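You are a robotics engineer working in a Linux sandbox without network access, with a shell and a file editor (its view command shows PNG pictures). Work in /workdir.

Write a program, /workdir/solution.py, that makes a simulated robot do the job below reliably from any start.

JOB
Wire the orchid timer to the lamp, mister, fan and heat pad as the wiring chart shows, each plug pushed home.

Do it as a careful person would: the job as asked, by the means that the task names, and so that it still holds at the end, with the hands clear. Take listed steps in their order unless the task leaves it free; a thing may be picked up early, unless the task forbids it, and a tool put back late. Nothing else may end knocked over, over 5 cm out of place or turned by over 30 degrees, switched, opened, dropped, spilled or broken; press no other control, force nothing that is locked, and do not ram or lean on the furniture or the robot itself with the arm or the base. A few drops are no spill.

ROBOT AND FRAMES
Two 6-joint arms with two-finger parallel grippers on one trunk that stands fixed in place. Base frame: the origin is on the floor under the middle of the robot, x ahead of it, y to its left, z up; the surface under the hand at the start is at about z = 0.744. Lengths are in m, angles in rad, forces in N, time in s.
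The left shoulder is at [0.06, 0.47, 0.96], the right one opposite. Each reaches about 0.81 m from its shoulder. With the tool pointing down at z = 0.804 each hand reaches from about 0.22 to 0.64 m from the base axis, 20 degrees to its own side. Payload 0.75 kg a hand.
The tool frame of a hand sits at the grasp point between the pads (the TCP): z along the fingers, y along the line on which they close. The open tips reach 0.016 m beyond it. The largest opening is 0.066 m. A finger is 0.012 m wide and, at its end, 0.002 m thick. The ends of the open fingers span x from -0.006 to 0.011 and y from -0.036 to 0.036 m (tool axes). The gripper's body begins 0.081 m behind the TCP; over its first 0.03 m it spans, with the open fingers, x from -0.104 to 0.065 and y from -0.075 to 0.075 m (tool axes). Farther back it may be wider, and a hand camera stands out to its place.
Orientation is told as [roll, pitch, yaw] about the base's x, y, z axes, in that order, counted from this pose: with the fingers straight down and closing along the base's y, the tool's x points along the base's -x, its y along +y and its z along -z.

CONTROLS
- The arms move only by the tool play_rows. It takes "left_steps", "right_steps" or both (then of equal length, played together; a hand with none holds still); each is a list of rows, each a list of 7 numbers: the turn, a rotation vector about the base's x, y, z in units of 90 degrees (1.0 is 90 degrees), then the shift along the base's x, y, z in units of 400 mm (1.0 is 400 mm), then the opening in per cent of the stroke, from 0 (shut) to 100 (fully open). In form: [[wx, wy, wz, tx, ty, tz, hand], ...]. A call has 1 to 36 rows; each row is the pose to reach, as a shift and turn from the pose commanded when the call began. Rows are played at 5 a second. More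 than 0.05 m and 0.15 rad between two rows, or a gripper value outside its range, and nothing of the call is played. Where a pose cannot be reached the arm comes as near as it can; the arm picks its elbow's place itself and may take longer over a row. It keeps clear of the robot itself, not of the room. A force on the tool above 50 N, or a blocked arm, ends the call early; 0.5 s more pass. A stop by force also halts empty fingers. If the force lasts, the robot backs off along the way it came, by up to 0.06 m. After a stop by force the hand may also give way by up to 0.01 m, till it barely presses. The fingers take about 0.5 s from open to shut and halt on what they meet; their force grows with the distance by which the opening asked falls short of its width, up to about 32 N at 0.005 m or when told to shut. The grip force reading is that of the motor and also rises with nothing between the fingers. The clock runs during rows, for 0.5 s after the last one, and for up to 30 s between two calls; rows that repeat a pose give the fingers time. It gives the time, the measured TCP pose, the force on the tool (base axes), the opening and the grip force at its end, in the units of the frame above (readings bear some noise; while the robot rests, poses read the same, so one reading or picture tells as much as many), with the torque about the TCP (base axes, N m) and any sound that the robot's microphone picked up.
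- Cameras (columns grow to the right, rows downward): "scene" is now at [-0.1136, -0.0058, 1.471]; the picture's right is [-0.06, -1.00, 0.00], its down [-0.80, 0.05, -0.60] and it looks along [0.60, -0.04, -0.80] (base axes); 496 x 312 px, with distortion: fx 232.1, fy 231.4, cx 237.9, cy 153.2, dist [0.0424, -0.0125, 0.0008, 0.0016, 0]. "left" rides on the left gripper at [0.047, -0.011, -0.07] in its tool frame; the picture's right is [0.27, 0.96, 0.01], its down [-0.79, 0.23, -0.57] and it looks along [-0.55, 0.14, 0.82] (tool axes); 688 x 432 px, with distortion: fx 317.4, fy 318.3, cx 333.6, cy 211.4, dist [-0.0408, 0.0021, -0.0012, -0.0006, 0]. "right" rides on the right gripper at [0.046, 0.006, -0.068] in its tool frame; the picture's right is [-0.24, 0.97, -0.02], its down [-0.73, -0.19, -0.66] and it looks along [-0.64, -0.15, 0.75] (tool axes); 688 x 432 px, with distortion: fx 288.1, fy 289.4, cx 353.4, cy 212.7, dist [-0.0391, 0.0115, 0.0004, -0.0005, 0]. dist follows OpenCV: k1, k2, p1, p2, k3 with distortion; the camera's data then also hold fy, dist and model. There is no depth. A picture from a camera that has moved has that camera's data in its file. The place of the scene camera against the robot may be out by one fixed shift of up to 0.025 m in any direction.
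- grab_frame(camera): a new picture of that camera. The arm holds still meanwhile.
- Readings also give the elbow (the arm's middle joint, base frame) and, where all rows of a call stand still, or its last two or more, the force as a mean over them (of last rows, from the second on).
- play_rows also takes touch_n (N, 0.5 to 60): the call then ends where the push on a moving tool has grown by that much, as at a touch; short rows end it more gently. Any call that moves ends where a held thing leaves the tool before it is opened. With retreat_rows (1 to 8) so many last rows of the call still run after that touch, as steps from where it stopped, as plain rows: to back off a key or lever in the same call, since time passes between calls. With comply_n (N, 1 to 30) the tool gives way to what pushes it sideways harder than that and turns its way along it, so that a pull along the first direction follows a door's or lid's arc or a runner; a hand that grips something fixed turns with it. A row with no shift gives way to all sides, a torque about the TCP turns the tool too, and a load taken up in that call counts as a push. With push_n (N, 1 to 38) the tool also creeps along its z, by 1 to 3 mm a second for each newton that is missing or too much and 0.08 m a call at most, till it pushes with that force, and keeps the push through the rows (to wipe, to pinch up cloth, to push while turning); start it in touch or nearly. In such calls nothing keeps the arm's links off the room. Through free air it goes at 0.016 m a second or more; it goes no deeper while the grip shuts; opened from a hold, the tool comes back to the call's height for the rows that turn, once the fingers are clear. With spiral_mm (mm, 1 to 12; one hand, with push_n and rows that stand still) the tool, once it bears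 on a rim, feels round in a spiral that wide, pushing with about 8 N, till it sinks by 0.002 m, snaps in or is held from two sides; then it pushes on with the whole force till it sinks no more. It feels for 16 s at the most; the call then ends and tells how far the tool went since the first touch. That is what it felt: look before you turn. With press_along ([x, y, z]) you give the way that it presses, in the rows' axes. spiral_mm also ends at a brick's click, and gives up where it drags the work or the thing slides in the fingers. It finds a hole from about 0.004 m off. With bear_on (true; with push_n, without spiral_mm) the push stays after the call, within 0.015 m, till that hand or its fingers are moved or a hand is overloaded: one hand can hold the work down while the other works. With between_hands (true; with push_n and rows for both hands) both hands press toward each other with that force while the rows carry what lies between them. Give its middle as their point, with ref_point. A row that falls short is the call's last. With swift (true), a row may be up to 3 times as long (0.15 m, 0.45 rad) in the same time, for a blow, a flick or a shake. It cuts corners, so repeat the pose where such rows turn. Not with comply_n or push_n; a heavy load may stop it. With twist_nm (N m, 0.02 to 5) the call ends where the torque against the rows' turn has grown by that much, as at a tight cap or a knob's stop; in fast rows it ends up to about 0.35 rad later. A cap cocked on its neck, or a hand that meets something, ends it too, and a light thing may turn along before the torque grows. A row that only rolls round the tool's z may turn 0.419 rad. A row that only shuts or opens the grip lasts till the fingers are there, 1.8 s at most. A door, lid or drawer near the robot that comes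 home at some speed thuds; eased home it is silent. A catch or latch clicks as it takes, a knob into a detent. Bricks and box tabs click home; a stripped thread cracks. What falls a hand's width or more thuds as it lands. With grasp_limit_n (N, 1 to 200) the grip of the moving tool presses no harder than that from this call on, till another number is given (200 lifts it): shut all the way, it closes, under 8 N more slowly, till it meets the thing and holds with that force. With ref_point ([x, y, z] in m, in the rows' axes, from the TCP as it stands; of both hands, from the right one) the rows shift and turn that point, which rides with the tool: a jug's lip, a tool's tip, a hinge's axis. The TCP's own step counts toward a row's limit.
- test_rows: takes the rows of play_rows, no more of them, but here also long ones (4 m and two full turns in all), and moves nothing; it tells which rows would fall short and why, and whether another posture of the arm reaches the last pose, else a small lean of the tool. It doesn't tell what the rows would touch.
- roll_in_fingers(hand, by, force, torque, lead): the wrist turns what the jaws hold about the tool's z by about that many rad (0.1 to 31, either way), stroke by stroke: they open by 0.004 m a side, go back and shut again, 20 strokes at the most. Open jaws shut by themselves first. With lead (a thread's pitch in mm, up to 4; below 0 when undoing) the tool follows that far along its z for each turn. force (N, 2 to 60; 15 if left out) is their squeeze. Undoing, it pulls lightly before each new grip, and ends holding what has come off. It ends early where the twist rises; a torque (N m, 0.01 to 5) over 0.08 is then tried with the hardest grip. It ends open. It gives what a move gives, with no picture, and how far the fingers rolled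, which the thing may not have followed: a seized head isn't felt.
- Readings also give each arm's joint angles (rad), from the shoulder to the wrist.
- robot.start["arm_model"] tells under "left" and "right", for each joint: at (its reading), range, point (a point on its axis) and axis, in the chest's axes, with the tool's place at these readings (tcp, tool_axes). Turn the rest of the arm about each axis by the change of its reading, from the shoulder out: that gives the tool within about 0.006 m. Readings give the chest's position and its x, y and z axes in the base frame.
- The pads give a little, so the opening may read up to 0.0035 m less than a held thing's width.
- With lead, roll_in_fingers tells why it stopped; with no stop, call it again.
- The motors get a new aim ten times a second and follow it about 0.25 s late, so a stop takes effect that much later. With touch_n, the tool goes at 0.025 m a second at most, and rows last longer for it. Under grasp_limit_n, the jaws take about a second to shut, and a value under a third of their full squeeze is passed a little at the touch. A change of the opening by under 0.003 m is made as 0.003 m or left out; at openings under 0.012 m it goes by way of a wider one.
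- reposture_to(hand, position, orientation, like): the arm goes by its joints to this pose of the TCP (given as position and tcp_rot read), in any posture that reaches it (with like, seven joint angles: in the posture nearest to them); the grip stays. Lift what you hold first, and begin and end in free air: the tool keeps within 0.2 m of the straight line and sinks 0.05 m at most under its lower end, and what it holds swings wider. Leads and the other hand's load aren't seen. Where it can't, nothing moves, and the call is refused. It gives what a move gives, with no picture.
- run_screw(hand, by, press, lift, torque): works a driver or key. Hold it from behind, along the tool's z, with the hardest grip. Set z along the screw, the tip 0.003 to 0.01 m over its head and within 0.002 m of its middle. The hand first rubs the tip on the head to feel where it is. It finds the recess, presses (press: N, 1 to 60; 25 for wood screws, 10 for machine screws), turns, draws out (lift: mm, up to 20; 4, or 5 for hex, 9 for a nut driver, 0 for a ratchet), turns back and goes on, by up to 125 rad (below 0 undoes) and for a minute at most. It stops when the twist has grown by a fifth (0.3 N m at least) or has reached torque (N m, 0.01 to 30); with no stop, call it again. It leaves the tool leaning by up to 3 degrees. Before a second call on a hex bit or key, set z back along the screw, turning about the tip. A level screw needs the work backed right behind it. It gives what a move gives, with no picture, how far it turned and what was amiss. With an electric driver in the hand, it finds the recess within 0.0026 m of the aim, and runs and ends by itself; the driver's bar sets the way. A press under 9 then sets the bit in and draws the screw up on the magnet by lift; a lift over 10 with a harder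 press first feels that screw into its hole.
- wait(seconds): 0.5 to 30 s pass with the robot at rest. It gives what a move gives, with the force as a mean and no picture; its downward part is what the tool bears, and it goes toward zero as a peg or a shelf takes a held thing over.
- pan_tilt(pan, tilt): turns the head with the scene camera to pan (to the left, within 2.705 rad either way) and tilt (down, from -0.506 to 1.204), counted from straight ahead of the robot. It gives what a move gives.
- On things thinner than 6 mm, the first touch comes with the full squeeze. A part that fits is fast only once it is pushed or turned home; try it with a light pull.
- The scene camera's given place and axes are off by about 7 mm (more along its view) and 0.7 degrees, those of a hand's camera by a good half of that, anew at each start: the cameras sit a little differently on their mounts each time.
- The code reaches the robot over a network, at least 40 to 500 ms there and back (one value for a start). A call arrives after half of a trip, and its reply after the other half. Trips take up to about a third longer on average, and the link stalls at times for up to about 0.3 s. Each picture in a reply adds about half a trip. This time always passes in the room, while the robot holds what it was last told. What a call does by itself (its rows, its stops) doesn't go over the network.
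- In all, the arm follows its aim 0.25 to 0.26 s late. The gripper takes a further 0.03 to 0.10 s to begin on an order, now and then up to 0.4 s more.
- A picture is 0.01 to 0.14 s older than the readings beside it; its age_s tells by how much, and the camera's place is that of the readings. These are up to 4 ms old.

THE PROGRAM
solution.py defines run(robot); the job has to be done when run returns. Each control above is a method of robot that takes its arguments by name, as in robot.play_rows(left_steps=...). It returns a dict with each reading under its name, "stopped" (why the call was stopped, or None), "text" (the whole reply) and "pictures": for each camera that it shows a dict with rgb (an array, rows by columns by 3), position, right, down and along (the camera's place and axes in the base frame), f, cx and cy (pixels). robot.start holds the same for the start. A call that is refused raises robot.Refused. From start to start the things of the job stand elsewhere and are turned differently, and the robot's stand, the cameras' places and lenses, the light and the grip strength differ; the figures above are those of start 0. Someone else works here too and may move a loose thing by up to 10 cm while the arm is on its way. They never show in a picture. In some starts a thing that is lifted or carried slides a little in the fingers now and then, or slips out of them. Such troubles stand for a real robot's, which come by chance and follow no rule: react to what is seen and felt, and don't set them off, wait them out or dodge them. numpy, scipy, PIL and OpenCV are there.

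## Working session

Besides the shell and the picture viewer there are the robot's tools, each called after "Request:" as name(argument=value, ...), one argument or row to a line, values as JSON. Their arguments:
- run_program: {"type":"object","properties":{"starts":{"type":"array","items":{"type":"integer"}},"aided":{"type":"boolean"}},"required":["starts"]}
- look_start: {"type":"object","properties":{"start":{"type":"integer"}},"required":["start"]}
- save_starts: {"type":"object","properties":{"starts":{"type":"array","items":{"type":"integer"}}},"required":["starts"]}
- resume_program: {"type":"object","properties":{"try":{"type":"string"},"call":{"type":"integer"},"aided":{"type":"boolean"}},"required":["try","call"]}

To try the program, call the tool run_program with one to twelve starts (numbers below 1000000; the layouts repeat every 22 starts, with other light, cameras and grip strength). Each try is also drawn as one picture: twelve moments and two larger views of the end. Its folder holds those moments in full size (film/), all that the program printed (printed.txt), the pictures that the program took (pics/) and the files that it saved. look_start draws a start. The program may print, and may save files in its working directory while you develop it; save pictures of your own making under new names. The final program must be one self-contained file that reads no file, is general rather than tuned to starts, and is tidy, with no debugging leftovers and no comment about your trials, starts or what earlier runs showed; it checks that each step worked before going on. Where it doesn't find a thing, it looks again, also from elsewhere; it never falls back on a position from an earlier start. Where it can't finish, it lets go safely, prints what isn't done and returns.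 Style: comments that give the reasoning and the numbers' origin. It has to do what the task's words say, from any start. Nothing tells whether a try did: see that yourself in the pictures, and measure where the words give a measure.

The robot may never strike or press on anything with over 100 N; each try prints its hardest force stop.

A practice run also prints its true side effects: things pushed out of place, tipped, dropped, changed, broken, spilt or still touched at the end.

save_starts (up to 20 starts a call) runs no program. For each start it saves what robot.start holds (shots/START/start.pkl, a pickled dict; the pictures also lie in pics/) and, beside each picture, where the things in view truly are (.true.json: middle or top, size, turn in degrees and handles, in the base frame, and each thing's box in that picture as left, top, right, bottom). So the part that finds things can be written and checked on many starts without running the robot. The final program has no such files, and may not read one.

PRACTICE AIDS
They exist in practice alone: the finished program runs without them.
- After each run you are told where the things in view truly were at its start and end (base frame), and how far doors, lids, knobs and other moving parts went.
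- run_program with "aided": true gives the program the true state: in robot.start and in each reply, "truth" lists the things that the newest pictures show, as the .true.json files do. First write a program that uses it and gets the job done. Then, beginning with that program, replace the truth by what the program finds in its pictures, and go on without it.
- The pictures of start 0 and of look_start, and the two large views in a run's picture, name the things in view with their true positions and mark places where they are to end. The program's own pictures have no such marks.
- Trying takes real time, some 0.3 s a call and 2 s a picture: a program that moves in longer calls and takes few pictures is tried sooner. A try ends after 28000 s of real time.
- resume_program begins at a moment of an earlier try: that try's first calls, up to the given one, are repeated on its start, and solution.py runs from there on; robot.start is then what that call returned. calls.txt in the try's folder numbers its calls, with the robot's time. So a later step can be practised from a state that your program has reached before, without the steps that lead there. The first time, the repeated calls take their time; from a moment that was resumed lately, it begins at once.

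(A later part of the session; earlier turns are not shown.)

```bash
cd /workdir && wc -l src/*.py dev/*.py && ls
```

```text
   122 src/a_base.py
   273 src/b_arm.py
   219 src/c_board.py
    56 src/c_chart.py
   285 src/d_leads.py
    81 src/e_close.py
   197 src/f_plan.py
   348 src/g_job.py
    15 dev/a1.py
    22 dev/a2.py
    13 dev/a3.py
    16 dev/a4.py
    12 dev/a5.py
    13 dev/a6.py
     6 dev/a7.py
    62 dev/ba.py
     8 dev/build.py
    12 dev/c1.py
    11 dev/c2.py
    12 dev/c3.py
     9 dev/c4.py
    11 dev/c5.py
    15 dev/c6.py
     8 dev/c7.py
     5 dev/f1.py
    48 dev/fing.py
    40 dev/fing2.py
    40 dev/fiterr.py
    43 dev/geo.py
    31 dev/holes0.py
    20 dev/hook.py
    11 dev/k1.py
    63 dev/kin.py
   128 dev/lab.py
    26 dev/lib0.py
    19 dev/m2.py
    28 dev/m3.py
    13 dev/m4.py
    15 dev/m5.py
    25 dev/m6.py
    16 dev/mont.py
    18 dev/p1.py
     9 dev/p2.py
    16 dev/stiff.py
    16 dev/stiff2.py
    54 dev/t2.py
    19 dev/t3.py
    58 dev/t4.py
    19 dev/t5.py
     5 dev/v1.py
  2611 total
dev
pics
runs
shots
solution.py
src
start0
view
```

```bash
cd /workdir && cat src/a_base.py src/b_arm.py
```

```text
"""Wires the orchid timer to its four units, as the wiring chart shows.

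Lengths are in m, angles in rad and forces in N. The sizes of the board, the
plugs and the fingers are nominal ones, measured in calibrated pictures; where
things are is always taken from the cameras.
"""
import collections
import functools
import itertools

import cv2
import numpy as np
from scipy import ndimage, optimize, sparse
from scipy.sparse import csgraph
from scipy.spatial import cKDTree
from scipy.spatial.transform import Rotation

DEG = np.pi / 180
X, Y, Z = range(3)
UP = np.array([0.0, 0.0, 1.0])


class Trouble(Exception):
    """A step that could not be done; the text says why."""


# ---------------------------------------------------------------- geometry

TOOL_DOWN = np.diag([-1.0, 1.0, -1.0])  # the tool's axes at roll = pitch = yaw = 0


def turn(axis, angle):
    """Rotation matrices about one of the axes X, Y and Z, one for each angle."""
    i, j = (axis + 1) % 3, (axis + 2) % 3
    matrix = np.zeros(np.shape(angle) + (3, 3))
    matrix[..., axis, axis] = 1
    matrix[..., i, i] = matrix[..., j, j] = np.cos(angle)
    matrix[..., j, i], matrix[..., i, j] = np.sin(angle), -np.sin(angle)
    return matrix


def apply(axes, local):
    """Vectors given in these axes, expressed in the frame that the axes are given in."""
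    return np.einsum("...ij,...j->...i", axes, local)


def unapply(axes, vectors):
    return np.einsum("...ij,...i->...j", axes, vectors)


def wrap(angle):
    return (angle + np.pi) % (2 * np.pi) - np.pi


def length(vectors):
    return np.linalg.norm(vectors, axis=-1)


def grid(*axes):
    """Every combination of the given values, one to a row."""
    return np.stack(np.meshgrid(*axes, indexing="ij"), -1).reshape(-1, len(axes))


def hand_axes(heading, tilt=0.0, lean=0.0):
    """Tool axes with the fingers closing across the heading. With tilt the
    fingers point forward, with lean the wrist stands to their left."""
    return turn(Z, heading) @ turn(X, -lean) @ turn(Y, -tilt) @ TOOL_DOWN


class Picture:
    """An image together with the place and the lens of its camera."""

    def __init__(self, data):
        self.rgb = np.ascontiguousarray(data["rgb"], np.uint8)
        # The brightest channel: low for black things, but not for coloured ones.
        self.value = self.rgb.max(2).astype(np.float32)
        self.position = np.array(data["position"], float)
        self.axes = np.array([data["right"], data["down"], data["along"]], float).T
        self.focal = np.array([data["f"], data.get("fy", data["f"])], float)
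        self.centre = np.array([data["cx"], data["cy"]], float)
        self.dist = np.array(data.get("dist", np.zeros(5)), float)
        self.size = np.array(self.value.shape[::-1])
        self.joints = None  # of the arm that carries the camera, as read
        self.free_view = None  # each pixel's distance from that arm's fingers

    def pixels(self, local):
        """Pixels of points in the camera's axes. Points behind the camera or
        far off its axis, where the lens model folds back, land outside."""
        flat = np.clip(local[..., :2] / np.maximum(local[..., 2:], 1e-4), -1.9, 1.9)
        x, y = flat[..., 0], flat[..., 1]
        k1, k2, p1, p2, _ = self.dist
        r2 = np.minimum(x * x + y * y, 3.5)
        radial = 1 + k1 * r2 + k2 * r2 * r2
        return self.centre + self.focal * np.stack(
            [x * radial + 2 * p1 * x * y + p2 * (r2 + 2 * x * x),
             y * radial + 2 * p2 * x * y + p1 * (r2 + 2 * y * y)], -1)

    def project(self, points):
        return self.pixels((points - self.position) @ self.axes)

    def inside(self, pixels, margin=0):
        return np.all((pixels >= margin) & (pixels <= self.size - 1 - margin), -1)


def sample(image, pixels):
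    """Bilinear values of a one-channel image at (column, row) places."""
    return ndimage.map_coordinates(image, [pixels[..., 1], pixels[..., 0]], order=1, mode="nearest")


def blur(image, sigma):
    return cv2.GaussianBlur(image.astype(np.float32), (0, 0), sigma)


def find_edges(image, pixels, normals, reach):
    """Where the image goes from dark to bright along each normal, within reach
    pixels, and by how much it brightens there."""
    steps = np.arange(-reach, reach + 0.1, 0.25)
    profiles = sample(image, pixels[:, None] + normals[:, None] * steps[:, None])
    weight = np.maximum(np.diff(profiles), 0) ** 3 + 1e-9
    offsets = weight @ (steps[1:] - 0.125) / weight.sum(1)
    return pixels + normals * offsets[:, None], profiles[:, -1] - profiles[:, 0]


# ---------------------------------------------------------------- the arms

# Link lengths, and the crank of the upper arm, as the robot's arm model gives them.
UPPER_ARM, FOREARM, HAND, CRANK = 0.3059, 0.300, 0.1997, 0.196
FULL_OPENING = 0.066
# The box round the gripper's body that the task gives, and the open finger tips.
HAND_CORNERS = np.vstack([grid([-0.104, 0.065], [-0.075, 0.075], [-0.081, -0.111]),
                          grid([0], [-0.036, 0.036], [0.016])])
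# Each joint's stiffness in N m / rad, from the way the readings trail the commands under a load.
STIFFNESS = np.array([70.0, 290.0, 280.0, 75.0, 135.0, 30.0])


def comfortable(joints):
    """Within the joints' ranges, and well away from a straight elbow and a
    straight wrist, where the arm no longer follows its rows."""
    return np.all((joints > [-0.9, -1.0, 0.7, -2.0, 0.27, -2.9]) & (joints < [1.9, 1.15, 2.85, 2.0, 2.1, 2.9]), -1)


def finger_outline(opening, reach):
    """For each finger, five points of the tool frame along which the hand's
    camera sees its outline: down the outer edge, across the tip, and up the front edge."""
    back, front = np.array([0.0087, opening / 2, 0.0153]), np.array([-0.0011, opening / 2, 0.0154])
    outer = back + [0, 0.0024, 0]
    finger = np.array([outer + reach * np.array([0.203, 0.428, -1]), outer, back,
                       front, front + reach * np.array([-0.352, 0.095, -1])])
    return np.array([finger, finger * [1, -1, 1]])


def hand_clearance(position, axes, opening, points):
    """How far the nearest of these points is from the hand, for each of its poses.
    The hand is taken as three convex pieces, and the gap between the fingers as solid."""
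    x, y, z = np.moveaxis((points - position[..., None, :]) @ axes, -1, 0)
    height, aside = 0.016 - z, abs(y)
    fingers = [-height, -0.081 - z, 0.92 * (aside - opening / 2 - 0.0024 - 0.428 * height),
               0.94 * (-0.0015 - 0.352 * height - x), 0.98 * (x - 0.010 - 0.203 * height)]
    body = [z + 0.055, -0.22 - z, aside - 0.075, -0.035 - x, x - 0.07]
    bracket = [z + 0.081, -0.16 - z, aside - 0.025, -0.104 - x, x]
    return np.min([np.max(piece, 0) for piece in (fingers, body, bracket)], (0, -1), initial=1.0)


class Arm:
    """One arm with its gripper and camera. Joints are as read; poses are true
    ones, that is, corrected by the calibration."""

    def __init__(self, robot, name):
        self.robot, self.name = robot, name
        self.side = 1 if name == "left" else -1
        self.shoulder = np.array([0.06, 0.47 * self.side, 0.96])
        self.errors = np.zeros(12)  # six joint offsets, the camera's shift and its turn
        self.camera_shift = np.zeros(3)
        self.trim = np.zeros((2, 6))  # what the leads were found to lack, for joints that fall and that rise
        self.sense = np.zeros(6)  # the way each joint last moved
        # High up at the arm's own side, out of the other arm's way and of the scene camera's view.
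        self.rest = self.inverse(np.array([0.25, 0.44 * self.side, 1.07]), hand_axes(0.0))
        self.take(robot.start)
        self.aim = self.joints
        self.opening = self.width
        self.lens = Picture(robot.start["pictures"][name])
        position, axes = self.forward(self.joints)
        self.mount_position = (self.lens.position - position) @ axes
        self.mount_axes = axes.T @ self.lens.axes
        self.free_view = self.finger_distance(FULL_OPENING)

    # Kinematics: these take single postures or whole arrays of them.

    def forward(self, joints):
        q = np.moveaxis(joints, -1, 0)
        waist = turn(Z, -self.side * q[0])
        upper, fore = waist @ turn(Y, q[1] + CRANK), waist @ turn(Y, q[1] + q[2])
        axes = fore @ turn(Z, -self.side * q[3]) @ turn(Y, q[4]) @ turn(Z, -self.side * q[5])
        return self.shoulder + UPPER_ARM * upper[..., Z] + FOREARM * fore[..., Z] + HAND * axes[..., Z], axes

    def inverse(self, position, axes):
        """Joints with the elbow up; a pose out of reach comes out with the elbow straight."""
        x, y, z = np.moveaxis(position - HAND * axes[..., Z] - self.shoulder, -1, 0)
        span = np.clip(np.sqrt(x * x + y * y + z * z), 0.05, UPPER_ARM + FOREARM - 1e-6)
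        waist, slope = np.arctan2(y, x), np.arctan2(np.hypot(x, y), z)
        upper = slope - np.arccos((UPPER_ARM ** 2 + span ** 2 - FOREARM ** 2) / (2 * UPPER_ARM * span))
        fore = slope + np.arccos((FOREARM ** 2 + span ** 2 - UPPER_ARM ** 2) / (2 * FOREARM * span))
        wrist = turn(Y, -fore) @ turn(Z, -waist) @ axes
        return np.stack([-self.side * waist, upper - CRANK, fore - upper + CRANK,
                         -self.side * np.arctan2(wrist[..., Y, Z], wrist[..., X, Z]),
                         np.arctan2(length(wrist[..., :2, Z]), wrist[..., Z, Z]),
                         -self.side * np.arctan2(wrist[..., Z, Y], -wrist[..., Z, X])], -1)

    def joints_for(self, position, axes):
        return self.inverse(position, axes) - self.errors[:6]

    def pose(self, joints=None):
        return self.forward((self.joints if joints is None else joints) + self.errors[:6])

    def point(self, local, joints=None):
        """Where a point of the tool frame is."""
        position, axes = self.pose(joints)
        return position + apply(axes, local)

    def bend(self, local, force):
        """How far the aims must lead the joints for a point of the tool to press with this force."""
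        slopes = (self.point(local, self.joints + 1e-5 * np.eye(6)) - self.point(local)) / 1e-5
        return slopes @ force / STIFFNESS

    # The camera.

    def camera_pose(self, joints, errors=None):
        errors = self.errors if errors is None else errors
        position, axes = self.forward(joints + errors[:6])
        # The turn is about the finger tips, so it leaves them in place in the picture.
        tips, slant = np.array([0.004, 0, 0.010]), Rotation.from_rotvec(errors[9:]).as_matrix()
        mount = tips + slant @ (self.mount_position + errors[6:9] - tips)
        return position + axes @ mount, axes @ slant @ self.mount_axes

    def would_see(self, joints, points, errors=None):
        position, axes = self.camera_pose(joints, errors)
        return self.lens.pixels(unapply(axes, points - position))

    def tool_pixels(self, local):
        """Where points of the tool frame show in the hand's pictures."""
        return self.lens.pixels((local - self.mount_position - self.camera_shift) @ self.mount_axes)

    def place(self, picture):
        """Gives the picture its camera's true pose, by the present calibration."""
        picture.position, picture.axes = self.camera_pose(picture.joints)
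        return picture

    def look(self):
        picture = Picture(self.robot.grab_frame(camera=self.name)["pictures"][self.name])
        axes = picture.axes @ self.mount_axes.T
        picture.joints = self.inverse(picture.position - axes @ self.mount_position, axes)
        picture.free_view = self.finger_distance(self.width)
        picture.call = LOG[0]  #DEV
        return self.place(picture)

    def finger_distance(self, opening):
        """For each pixel, how far it is from the fingers and the picture's rim."""
        free = np.zeros(self.lens.value.shape, np.uint8)
        free[1:-1, 1:-1] = 1
        for sign, *outlines in zip((1, -1), *(finger_outline(opening, reach) for reach in (0.03, 0.06, 0.08))):
            pixels = self.tool_pixels(np.vstack(outlines + [[0, 0.07 * sign, -0.075]]))
            cv2.fillConvexPoly(free, cv2.convexHull(pixels.astype(np.int32)), 0)
        return cv2.distanceTransform(free, cv2.DIST_L2, 5)

    def unmasked(self, pixels, margin):
        return sample(self.free_view, pixels) > margin

    def find_fingers(self, pictures):
        """Measures the camera's shift on its bracket by the outline of the open
        fingers, the only thing that stays sharp in the mean of different views."""
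        image = blur(np.mean([picture.value for picture in pictures], 0), 0.7)
        self.camera_shift = np.zeros(3)
        outline = finger_outline(FULL_OPENING, 0.03)
        starts, ends = outline[:, (0, 2, 3), None], outline[:, (1, 3, 4), None]
        points = starts + np.linspace(0.15, 0.85, 10)[:, None] * (ends - starts)
        along = self.tool_pixels(points + 0.01 * (ends - starts)) - self.tool_pixels(points)
        along[1] *= -1
        normals = (along[..., ::-1] * [-1, 1] / length(along)[..., None]).reshape(-1, 2)
        points = points.reshape(-1, 3)
        across = np.arange(-0.009, 0.0091, 0.0008)
        shifts = grid(across, across, np.arange(-0.012, 0.0121, 0.003)) @ self.mount_axes.T
        pixels = self.tool_pixels(points - shifts[:, None])
        contrast = np.log((sample(image, pixels + 3 * normals) + 10) / (sample(image, pixels - 3 * normals) + 10))
        fit = np.r_[1000 * shifts[np.minimum(contrast, 0.8).mean(1).argmax()], 0]
        for _ in range(3):
            edges = find_edges(image, self.tool_pixels(points - fit[:3] / 1000), normals, 4)[0]
            # The fourth unknown is how many pixels glare eats off every dark edge.
            fit = optimize.least_squares(
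                lambda f: ((self.tool_pixels(points - f[:3] / 1000) - edges) * normals).sum(1) - f[3],
                fit, loss="cauchy", f_scale=0.5).x
        self.camera_shift = fit[:3] / 1000
        self.glare = fit[3]
        self.free_view = self.finger_distance(FULL_OPENING)
        # The leads catch more light than the fingers do.
        self.black = 1.5 * np.median(pictures[0].rgb[self.free_view == 0], 0)

    def darkness(self, picture, distance):
        """For each pixel, how far it is from the colour of its surroundings toward
        black: 0 on the table, 1 on a lead. Patches over 5 cm wide count as surroundings."""
        span = int(0.025 * picture.focal[0] / distance) * 2 + 1
        ground = cv2.morphologyEx(blur(picture.rgb, 1), cv2.MORPH_CLOSE, np.ones((span, span), np.uint8))
        depth = np.maximum(ground - self.black, 0)
        return ((ground - picture.rgb) * depth).sum(2) / ((depth * depth).sum(2) + 500)

    # Motion.

    def take(self, reply):
        axes = Rotation.from_euler("xyz", reply[self.name + "_tcp_rot"]).as_matrix() @ TOOL_DOWN
        self.joints = self.inverse(np.array(reply[self.name + "_position"]), axes)
        self.force = np.array(reply[self.name + "_ft_force"])
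        self.width = reply[self.name + "_width"]

    def play(self, aims):
        """Plays joint aims as rows, and returns the reply."""
        position, axes = self.forward(self.aim)
        positions, all_axes = self.forward(np.array(aims))
        rows = np.c_[Rotation.from_matrix(all_axes @ axes.T).as_rotvec() / (np.pi / 2), (positions - position) / 0.4,
                     np.full(len(aims), min(100.0, 100 * self.opening / FULL_OPENING))]
        try:
            reply = self.robot.play_rows(**{self.name + "_steps": rows.tolist()})
        except self.robot.Refused as refusal:
            raise Trouble(f"a move of the {self.name} arm was refused: {refusal}") from refusal
        self.take(reply)
        self.aim = self.joints if reply["stopped"] else aims[-1]
        return reply

    def lead(self, joints, sense):
        """By how much the aim must lead joints that move in this sense: by their sag
        and their friction. At shoulder and elbow both grow with the weight's lever."""
        position, axes = self.forward(joints)
        hand = length((position - 0.12 * axes[:, Z] - self.shoulder)[:2])
        elbow = UPPER_ARM * np.sin(joints[1] + CRANK)
        lever = np.array([0, 0.6 * hand + 0.4 * elbow, hand - elbow, 0, 0, 0])
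        friction = [0.0027, 0.0039, 0.0024, 0.0025, 0.003, 0.0015] + lever * [0, 0.030, 0.0185, 0, 0, 0]
        trim = (self.trim[0] * (1 - sense) + self.trim[1] * (1 + sense)) / 2
        return lever * [0, -0.054, -0.027, 0, 0, 0] + sense * friction + trim

    def anchor(self):
        """Rows count from the commanded pose, which is unknown at the start.
        A posture call sets it to a known one."""
        self.aim = self.joints + self.lead(self.joints, 0)
        position, axes = self.forward(self.aim)
        self.take(self.robot.reposture_to(
            hand=self.name, position=position.tolist(), like=np.insert(self.aim, 2, 0).tolist(),
            orientation=Rotation.from_matrix(axes @ TOOL_DOWN).as_euler("xyz").tolist()))

    def path(self, origin, goal, speed):
        """Joints for each row of an eased move. The tool goes straight and turns as
        it would if the joints moved evenly, which keeps the wrist from straightening."""
        start, end = self.forward(origin)[0], self.forward(goal)[0]
        for count in itertools.count(2):
            share = np.linspace(0, 1, count + 1)[:, None]
            share = share * share * (3 - 2 * share)
            even = origin + share * (goal - origin)
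            straight = self.inverse(start + share * (end - start), self.forward(even)[1])
            path = straight if np.all(comfortable(straight) >= comfortable(even)) else even
            positions, axes = self.forward(path)
            turns = Rotation.from_matrix(axes[1:] @ axes[:-1].transpose(0, 2, 1)).magnitude()
            if length(np.diff(positions, axis=0)).max() < 0.2 * speed and turns.max() < 0.12 and abs(np.diff(path, axis=0)).max() < 0.2:
                return path

    def aim_for(self, before, joints):
        """The aim that takes the joints on from one posture to the next."""
        self.sense = np.clip(self.sense + (joints - before) / 0.0008, -1, 1)
        return joints + self.lead(joints, self.sense)

    def go(self, goal, speed=0.16):
        path = self.path(self.joints, goal, speed)
        aims = [self.aim_for(before, joints) for before, joints in zip(path, path[1:])]
        for first in range(0, len(aims), 36):
            reply = self.play(aims[first:first + 36])
            if reply["stopped"]:
                raise Trouble(f"the {self.name} arm was stopped: {reply['stopped']}")
        MOVES.append((self.name, path[0], goal, self.sense, self.aim, self.joints, len(aims), LOG[0]))  #DEV

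    def move(self, position, axes, speed=0.16):
        self.go(self.joints_for(position, axes), speed)

    def settle(self, position, axes, tolerance):
        """Moves gently to a pose in free air, and again while the readings miss it."""
        goal = self.joints_for(position, axes)
        for _ in range(5):
            self.go(goal, 0.06)
            self.trim += 0.3 * np.clip(goal - self.joints, -0.006, 0.006) * [self.sense == -1, self.sense == 1]
            if length(self.pose()[0] - position) < tolerance:
                break

    def grip(self, opening):
        self.opening = opening
        self.play([self.aim] * 3)


MOVES = []  #DEV
NOTES = []  #DEV
def note(kind, **k): NOTES.append((LOG[0], kind, k))  #DEV
```

```bash
cd /workdir && cat src/f_plan.py
```

```text
# ---------------------------------------------------------------- what to do next

TILTS = np.arange(-10, 36, 2.5) * DEG
LEANS = np.arange(-35, 36, 5) * DEG
NARROW = 0.021  # the opening that takes a plug with 4 mm to spare on each side

# The arm takes the plug with this hold, at the grasp (the plug itself or a place on its cable), and pushes
# it into the port with this lean. With no port, or if that fails, it lays the plug down at the spot.
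Step = collections.namedtuple("Step", "cost arm plug hold grasp spot port lean", defaults=[None] * 7)


def hold_at(tilt, backward=False):
    """The hold on a plug that is taken off the table with the finger tips just touching it.
    The pads then bear a little behind the body's middle, which leaves its front free."""
    axes = np.swapaxes(hand_axes(np.pi * backward, tilt), -1, -2)
    pad, down = np.array([0, 0, 0.0105]), -axes[..., Z]
    lowest = np.max(down @ (np.array([[0.011, 0, 0.016], [-0.0015, 0, 0.016]]) - pad).T, -1)
    return Pose(pad + (lowest - BODY[Z])[..., None] * down, axes)


def strain(arm, position, axes):
    """A cost for working at these poses: 0 if easy, infinite if the arm cannot get there and away again."""
    joints = arm.joints_for(position, axes)
    cost = (np.maximum((joints[..., 2] - 1.0) / -0.2, 0) ** 2 + np.maximum((joints[..., 4] - 0.5) / -0.15, 0) ** 2
            + np.maximum((abs(joints[..., 3]) - 1.2) / 0.6, 0) ** 2)
    away = [arm.joints_for(position + 0.05 * way, axes) for way in (UP, -axes[..., Z])]
    return np.where(comfortable(np.array(away + [joints])).all(0), cost, np.inf)


def crowding(clearance, least, ample):
    """A cost that rises from 0 at ample clearance to 2 at the least that will do, and is infinite below."""
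    return np.where(clearance < least, np.inf, 2 * np.maximum((ample - clearance) / (ample - least), 0) ** 2)


def cheapest(steps):
    return min(steps, key=lambda step: step.cost, default=Step(np.inf))


class Planner:
    """Chooses the next step from a survey. The longer the job has stalled, the
    more it puts up with, and the more chance has a say, so that it tries something else."""

    def __init__(self, survey, arms, solids, wiring, stalls):
        self.board, self.plugs, self.arms, self.stalls = survey.board, survey.plugs, arms, stalls
        self.partner = dict(wiring + [pair[::-1] for pair in wiring])
        self.seated = {plug.port: plug for plug in self.plugs if plug.port is not None}
        self.loose = [plug for plug in self.plugs if plug.port is None]
        self.table = self.board.origin[Z] - PORT_HEIGHT
        box = grid(np.linspace(-0.03, 0.012, 8), [-0.007, 0.007], [-0.007, 0.007])
        self.solids = {port: plug.to_base(box) for port, plug in self.seated.items()}
        self.solids["room"] = np.vstack([solids, survey.clutter, survey.clutter + 0.015 * UP])

    def whim(self, *shape):
        return 3 * max(self.stalls - 1, 0) * np.random.random(shape)

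    # What a pose of the hand costs.

    def litter(self, but, stretch):
        """The ground plan of the loose plugs and the cables, but for one plug and a stretch of its cable.
        The sides of the fingers would brush these aside; only their tips must not come down on them."""
        outline = np.vstack([grid(np.linspace(-1, 1, 6), [-1, 1], [0]) * (BODY - 0.002), grid([-0.018, 0.019], [0], [0])])
        points = [plug.to_base(outline) for plug in self.loose if plug is not but] + [np.delete(but.cable, stretch, 0)]
        points += [plug.cable[:len(plug.cable) // 2 + 1] for plug in self.plugs if but not in (plug, plug.mate)]
        return np.vstack(points) * [1, 1, 0] + (self.table + 0.004) * UP

    def cost_at(self, arm, position, axes, port=None):
        solids = np.vstack([points for name, points in self.solids.items() if name != port])
        near = solids[length(solids - position.reshape(-1, 3)[0]) < 0.25]
        return strain(arm, position, axes) + crowding(hand_clearance(position, axes, NARROW, near), 0.001, 0.008)

    def table_costs(self, arm, holds, thing, litter):
        """The cost of each of these holds on something that lies on the table."""
        position, axes = holds.tool_pose(thing.centre, thing.axes)
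        least = -0.002 * max(self.stalls - 2, 0)
        return self.cost_at(arm, position, axes) + crowding(hand_clearance(position, axes, NARROW, litter), least, 0.004)

    @functools.lru_cache(16)
    def port_costs(self, arm, port):
        """The cost of each tilt and lean of the hand for a plug that sits in the port."""
        centre = self.board.to_base(self.board.ports[port] - [BODY[X], 0, 0])
        position, axes = hold_at(TILTS[:, None]).tool_pose(centre, self.board.axes @ turn(X, -LEANS))
        # The waist is the softest joint, so the push should have little lever about it.
        lever = self.board.to_board(arm.shoulder)[Y] - PORTS[port, Y]
        return (self.cost_at(arm, position, axes, port) + (lever / 0.4) ** 4
                + (LEANS / 0.5) ** 2 + ((TILTS[:, None] - 0.38) / 0.25) ** 2)

    @functools.lru_cache(32)
    def plug_costs(self, arm, plug):
        return self.table_costs(arm, hold_at(TILTS), plug, self.litter(plug, slice(4))) + self.whim(len(TILTS))

    # The kinds of step.

    def seating(self, plug, port):
        """The best way to take a loose plug straight to a port."""
        steps = []
        for arm in self.arms if plug.doubt < np.inf else ():
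            costs = self.plug_costs(arm, plug)[:, None] + self.port_costs(arm, port)
            tilt, lean = np.unravel_index(costs.argmin(), costs.shape)
            steps.append(Step(costs.min(), arm, plug, hold_at(TILTS[tilt]), plug, plug, port, LEANS[lean]))
        return cheapest(steps)

    def takings(self, plug):
        """All ways to get hold of a plug. Where the fingers cannot get at a loose one, its cable will do."""
        if plug.port is not None:
            return [Step(min(cost, 1000), arm, plug, hold_at(tilt), plug) for arm in self.arms
                    for tilt, cost in zip(TILTS, np.min(self.port_costs(arm, plug.port) + 50 * abs(LEANS - plug.lean), 1))]
        grasps = [(plug.doubt / 2 + self.whim(), plug, slice(4))]
        for index in range(3, len(plug.cable) // 2, 2):
            along = plug.cable[index - 1] - plug.cable[index + 1]
            grasp = Plug([*plug.cable[index, :2], self.table + BODY[Z]], np.arctan2(along[Y], along[X]))
            grasps.append((6 + 0.3 * index + self.whim(), grasp, slice(max(index - 6, 0), index + 7)))
        tilts = TILTS[:14:3]
        return [Step(extra + cost + 3 * backward + abs(tilt - 0.15), arm, plug, hold_at(tilt, backward), grasp)
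                for (extra, grasp, stretch), arm, backward in itertools.product(grasps, self.arms, (False, True))
                for tilt, cost in zip(tilts, self.table_costs(arm, hold_at(tilts, backward), grasp, self.litter(plug, stretch)))]

    def shifting(self, plug, port):
        """The best way to lay a plug on a free spot, pointing at the board, from which it can go to the port."""
        litter = self.litter(plug, slice(50))
        options = grid(np.arange(-0.22, -0.07, 0.02), np.arange(-0.32, 0.33, 0.02), [BODY[Z] - PORT_HEIGHT], [-0.7, 0, 0.7])
        centres = self.board.to_base(options[:, :3])
        room = cKDTree(np.vstack([litter, *self.solids.values()])[:, :2]).query(centres[:, :2])[0]
        costs = (150 * np.maximum(0.045 - room, 0) + 5 * length(options[:, :3] - PORTS[port]) + abs(options[:, 3])
                 + 100 * np.maximum(0.07 - length(centres - plug.centre), 0))
        if plug.mate.port is not None:
            costs[length(centres - plug.mate.centre) > CABLE_LENGTH - 0.08] = np.inf
        spots = [(costs[i], Plug(centres[i], self.board.heading + options[i, 3])) for i in costs.argsort()[:200]]

        @functools.cache
        def onward(spot):
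            return min(np.min(self.table_costs(arm, hold_at(TILTS), spot, litter)[:, None] + self.port_costs(arm, port),
                              initial=20) for arm in self.arms) / 2

        best = Step(np.inf)
        for step in sorted(self.takings(plug), key=lambda step: step.cost)[:25]:
            for cost, spot in spots:
                if step.cost + cost < best.cost:
                    cost += step.cost + strain(step.arm, *step.hold.tool_pose(spot.centre, spot.axes))
                    if cost < best.cost and cost + onward(spot) < best.cost:
                        best = step._replace(cost=cost + onward(spot), spot=spot)
        return best

    # The choice.

    def miswired(self):
        """Seated plugs that are known to share a lead, or a line of the chart, with the wrong one."""
        return [plug for port, plug in self.seated.items() if plug.certainty > 4 and plug.mate.port != self.partner[port]
                and (plug.mate.port is not None or self.partner[port] in self.seated)]

    def effort(self, plug, port):
        """What it takes to wire a lead with this end in this port, with stops on the way if need be."""
        ends = (plug, port), (plug.mate, self.partner[port])
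        effort = sum(min(self.seating(end, to).cost, 10) + 15 * length(self.board.to_board(end.centre) - PORTS[to]) for end, to in ends)
        # With its ends the wrong way round, the cable would be left with a loop in it.
        along = np.diff(plug.cable, axis=0)
        winding = (wrap(np.diff(np.arctan2(along[:, Y], along[:, X]))).sum()
                   + wrap(plug.heading - self.board.heading) - wrap(plug.mate.heading - self.board.heading))
        return effort + 10 * ((winding > 0) != (port < self.partner[port]))

    def errands(self):
        """The (plug, port) pairs that are still to do, the best first."""
        errands = [(plug.mate, self.partner[port]) for port, plug in self.seated.items()
                   if self.partner[port] not in self.seated and plug.mate.port is None]
        leads = [a for a, b in itertools.combinations(self.loose, 2) if a.mate is b]
        lines = [(port, self.partner[port]) for port in TIMER_PORTS if not {port, self.partner[port]} & set(self.seated)]
        if leads and lines:
            efforts = np.array([[[self.effort(plug, port) for port in line] for line in lines] for plug in leads])
            for lead, line in zip(*optimize.linear_sum_assignment(efforts.min(2))):
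                port = lines[line][efforts[lead, line].argmin()]
                errands += [(leads[lead], port), (leads[lead].mate, self.partner[port])]

        def rank(errand):
            """A lead that is begun is finished first. Then come plugs near
            the board, and last those whose cable would come to lie on other plugs."""
            plug, port = errand
            places = np.reshape([self.board.to_board(other.centre) for other in self.loose if plug not in (other, other.mate)], (-1, 1, 3))
            buried = np.all(abs(places - PORTS[[port, self.partner[port]]])[..., :2] < [0.13, 0.03], -1).sum()
            return (min(self.seating(plug, port).cost, 30) / 3 + 3 * buried - 20 * self.board.to_board(plug.centre)[X]
                    + min(plug.doubt, 5) + 25 * (plug.mate.port is None) + 2 * self.whim())
        return sorted(errands, key=rank)

    def next_step(self, faulty):
        """Faulty plugs come out first; those of the units rather than the timer's, where there is less room."""
        for plug in sorted(faulty, key=lambda plug: plug.port in TIMER_PORTS):
            step = self.shifting(plug, plug.port)
            if step.cost < np.inf:
                return step
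        for plug, port in self.errands():
            # Where leads overlap so that a second end is in doubt, moving it shows whose it is.
            sure = plug.mate.port is None or len(self.loose) == 1 or plug.certainty > 9 - 3 * self.stalls
            step = self.seating(plug, port) if sure and self.stalls % 4 != 3 else Step(np.inf)
            step = step if step.cost < np.inf else self.shifting(plug, port)
            if step.cost < np.inf:
                return step
        raise Trouble("no plug that is still to go in was found within reach")
```

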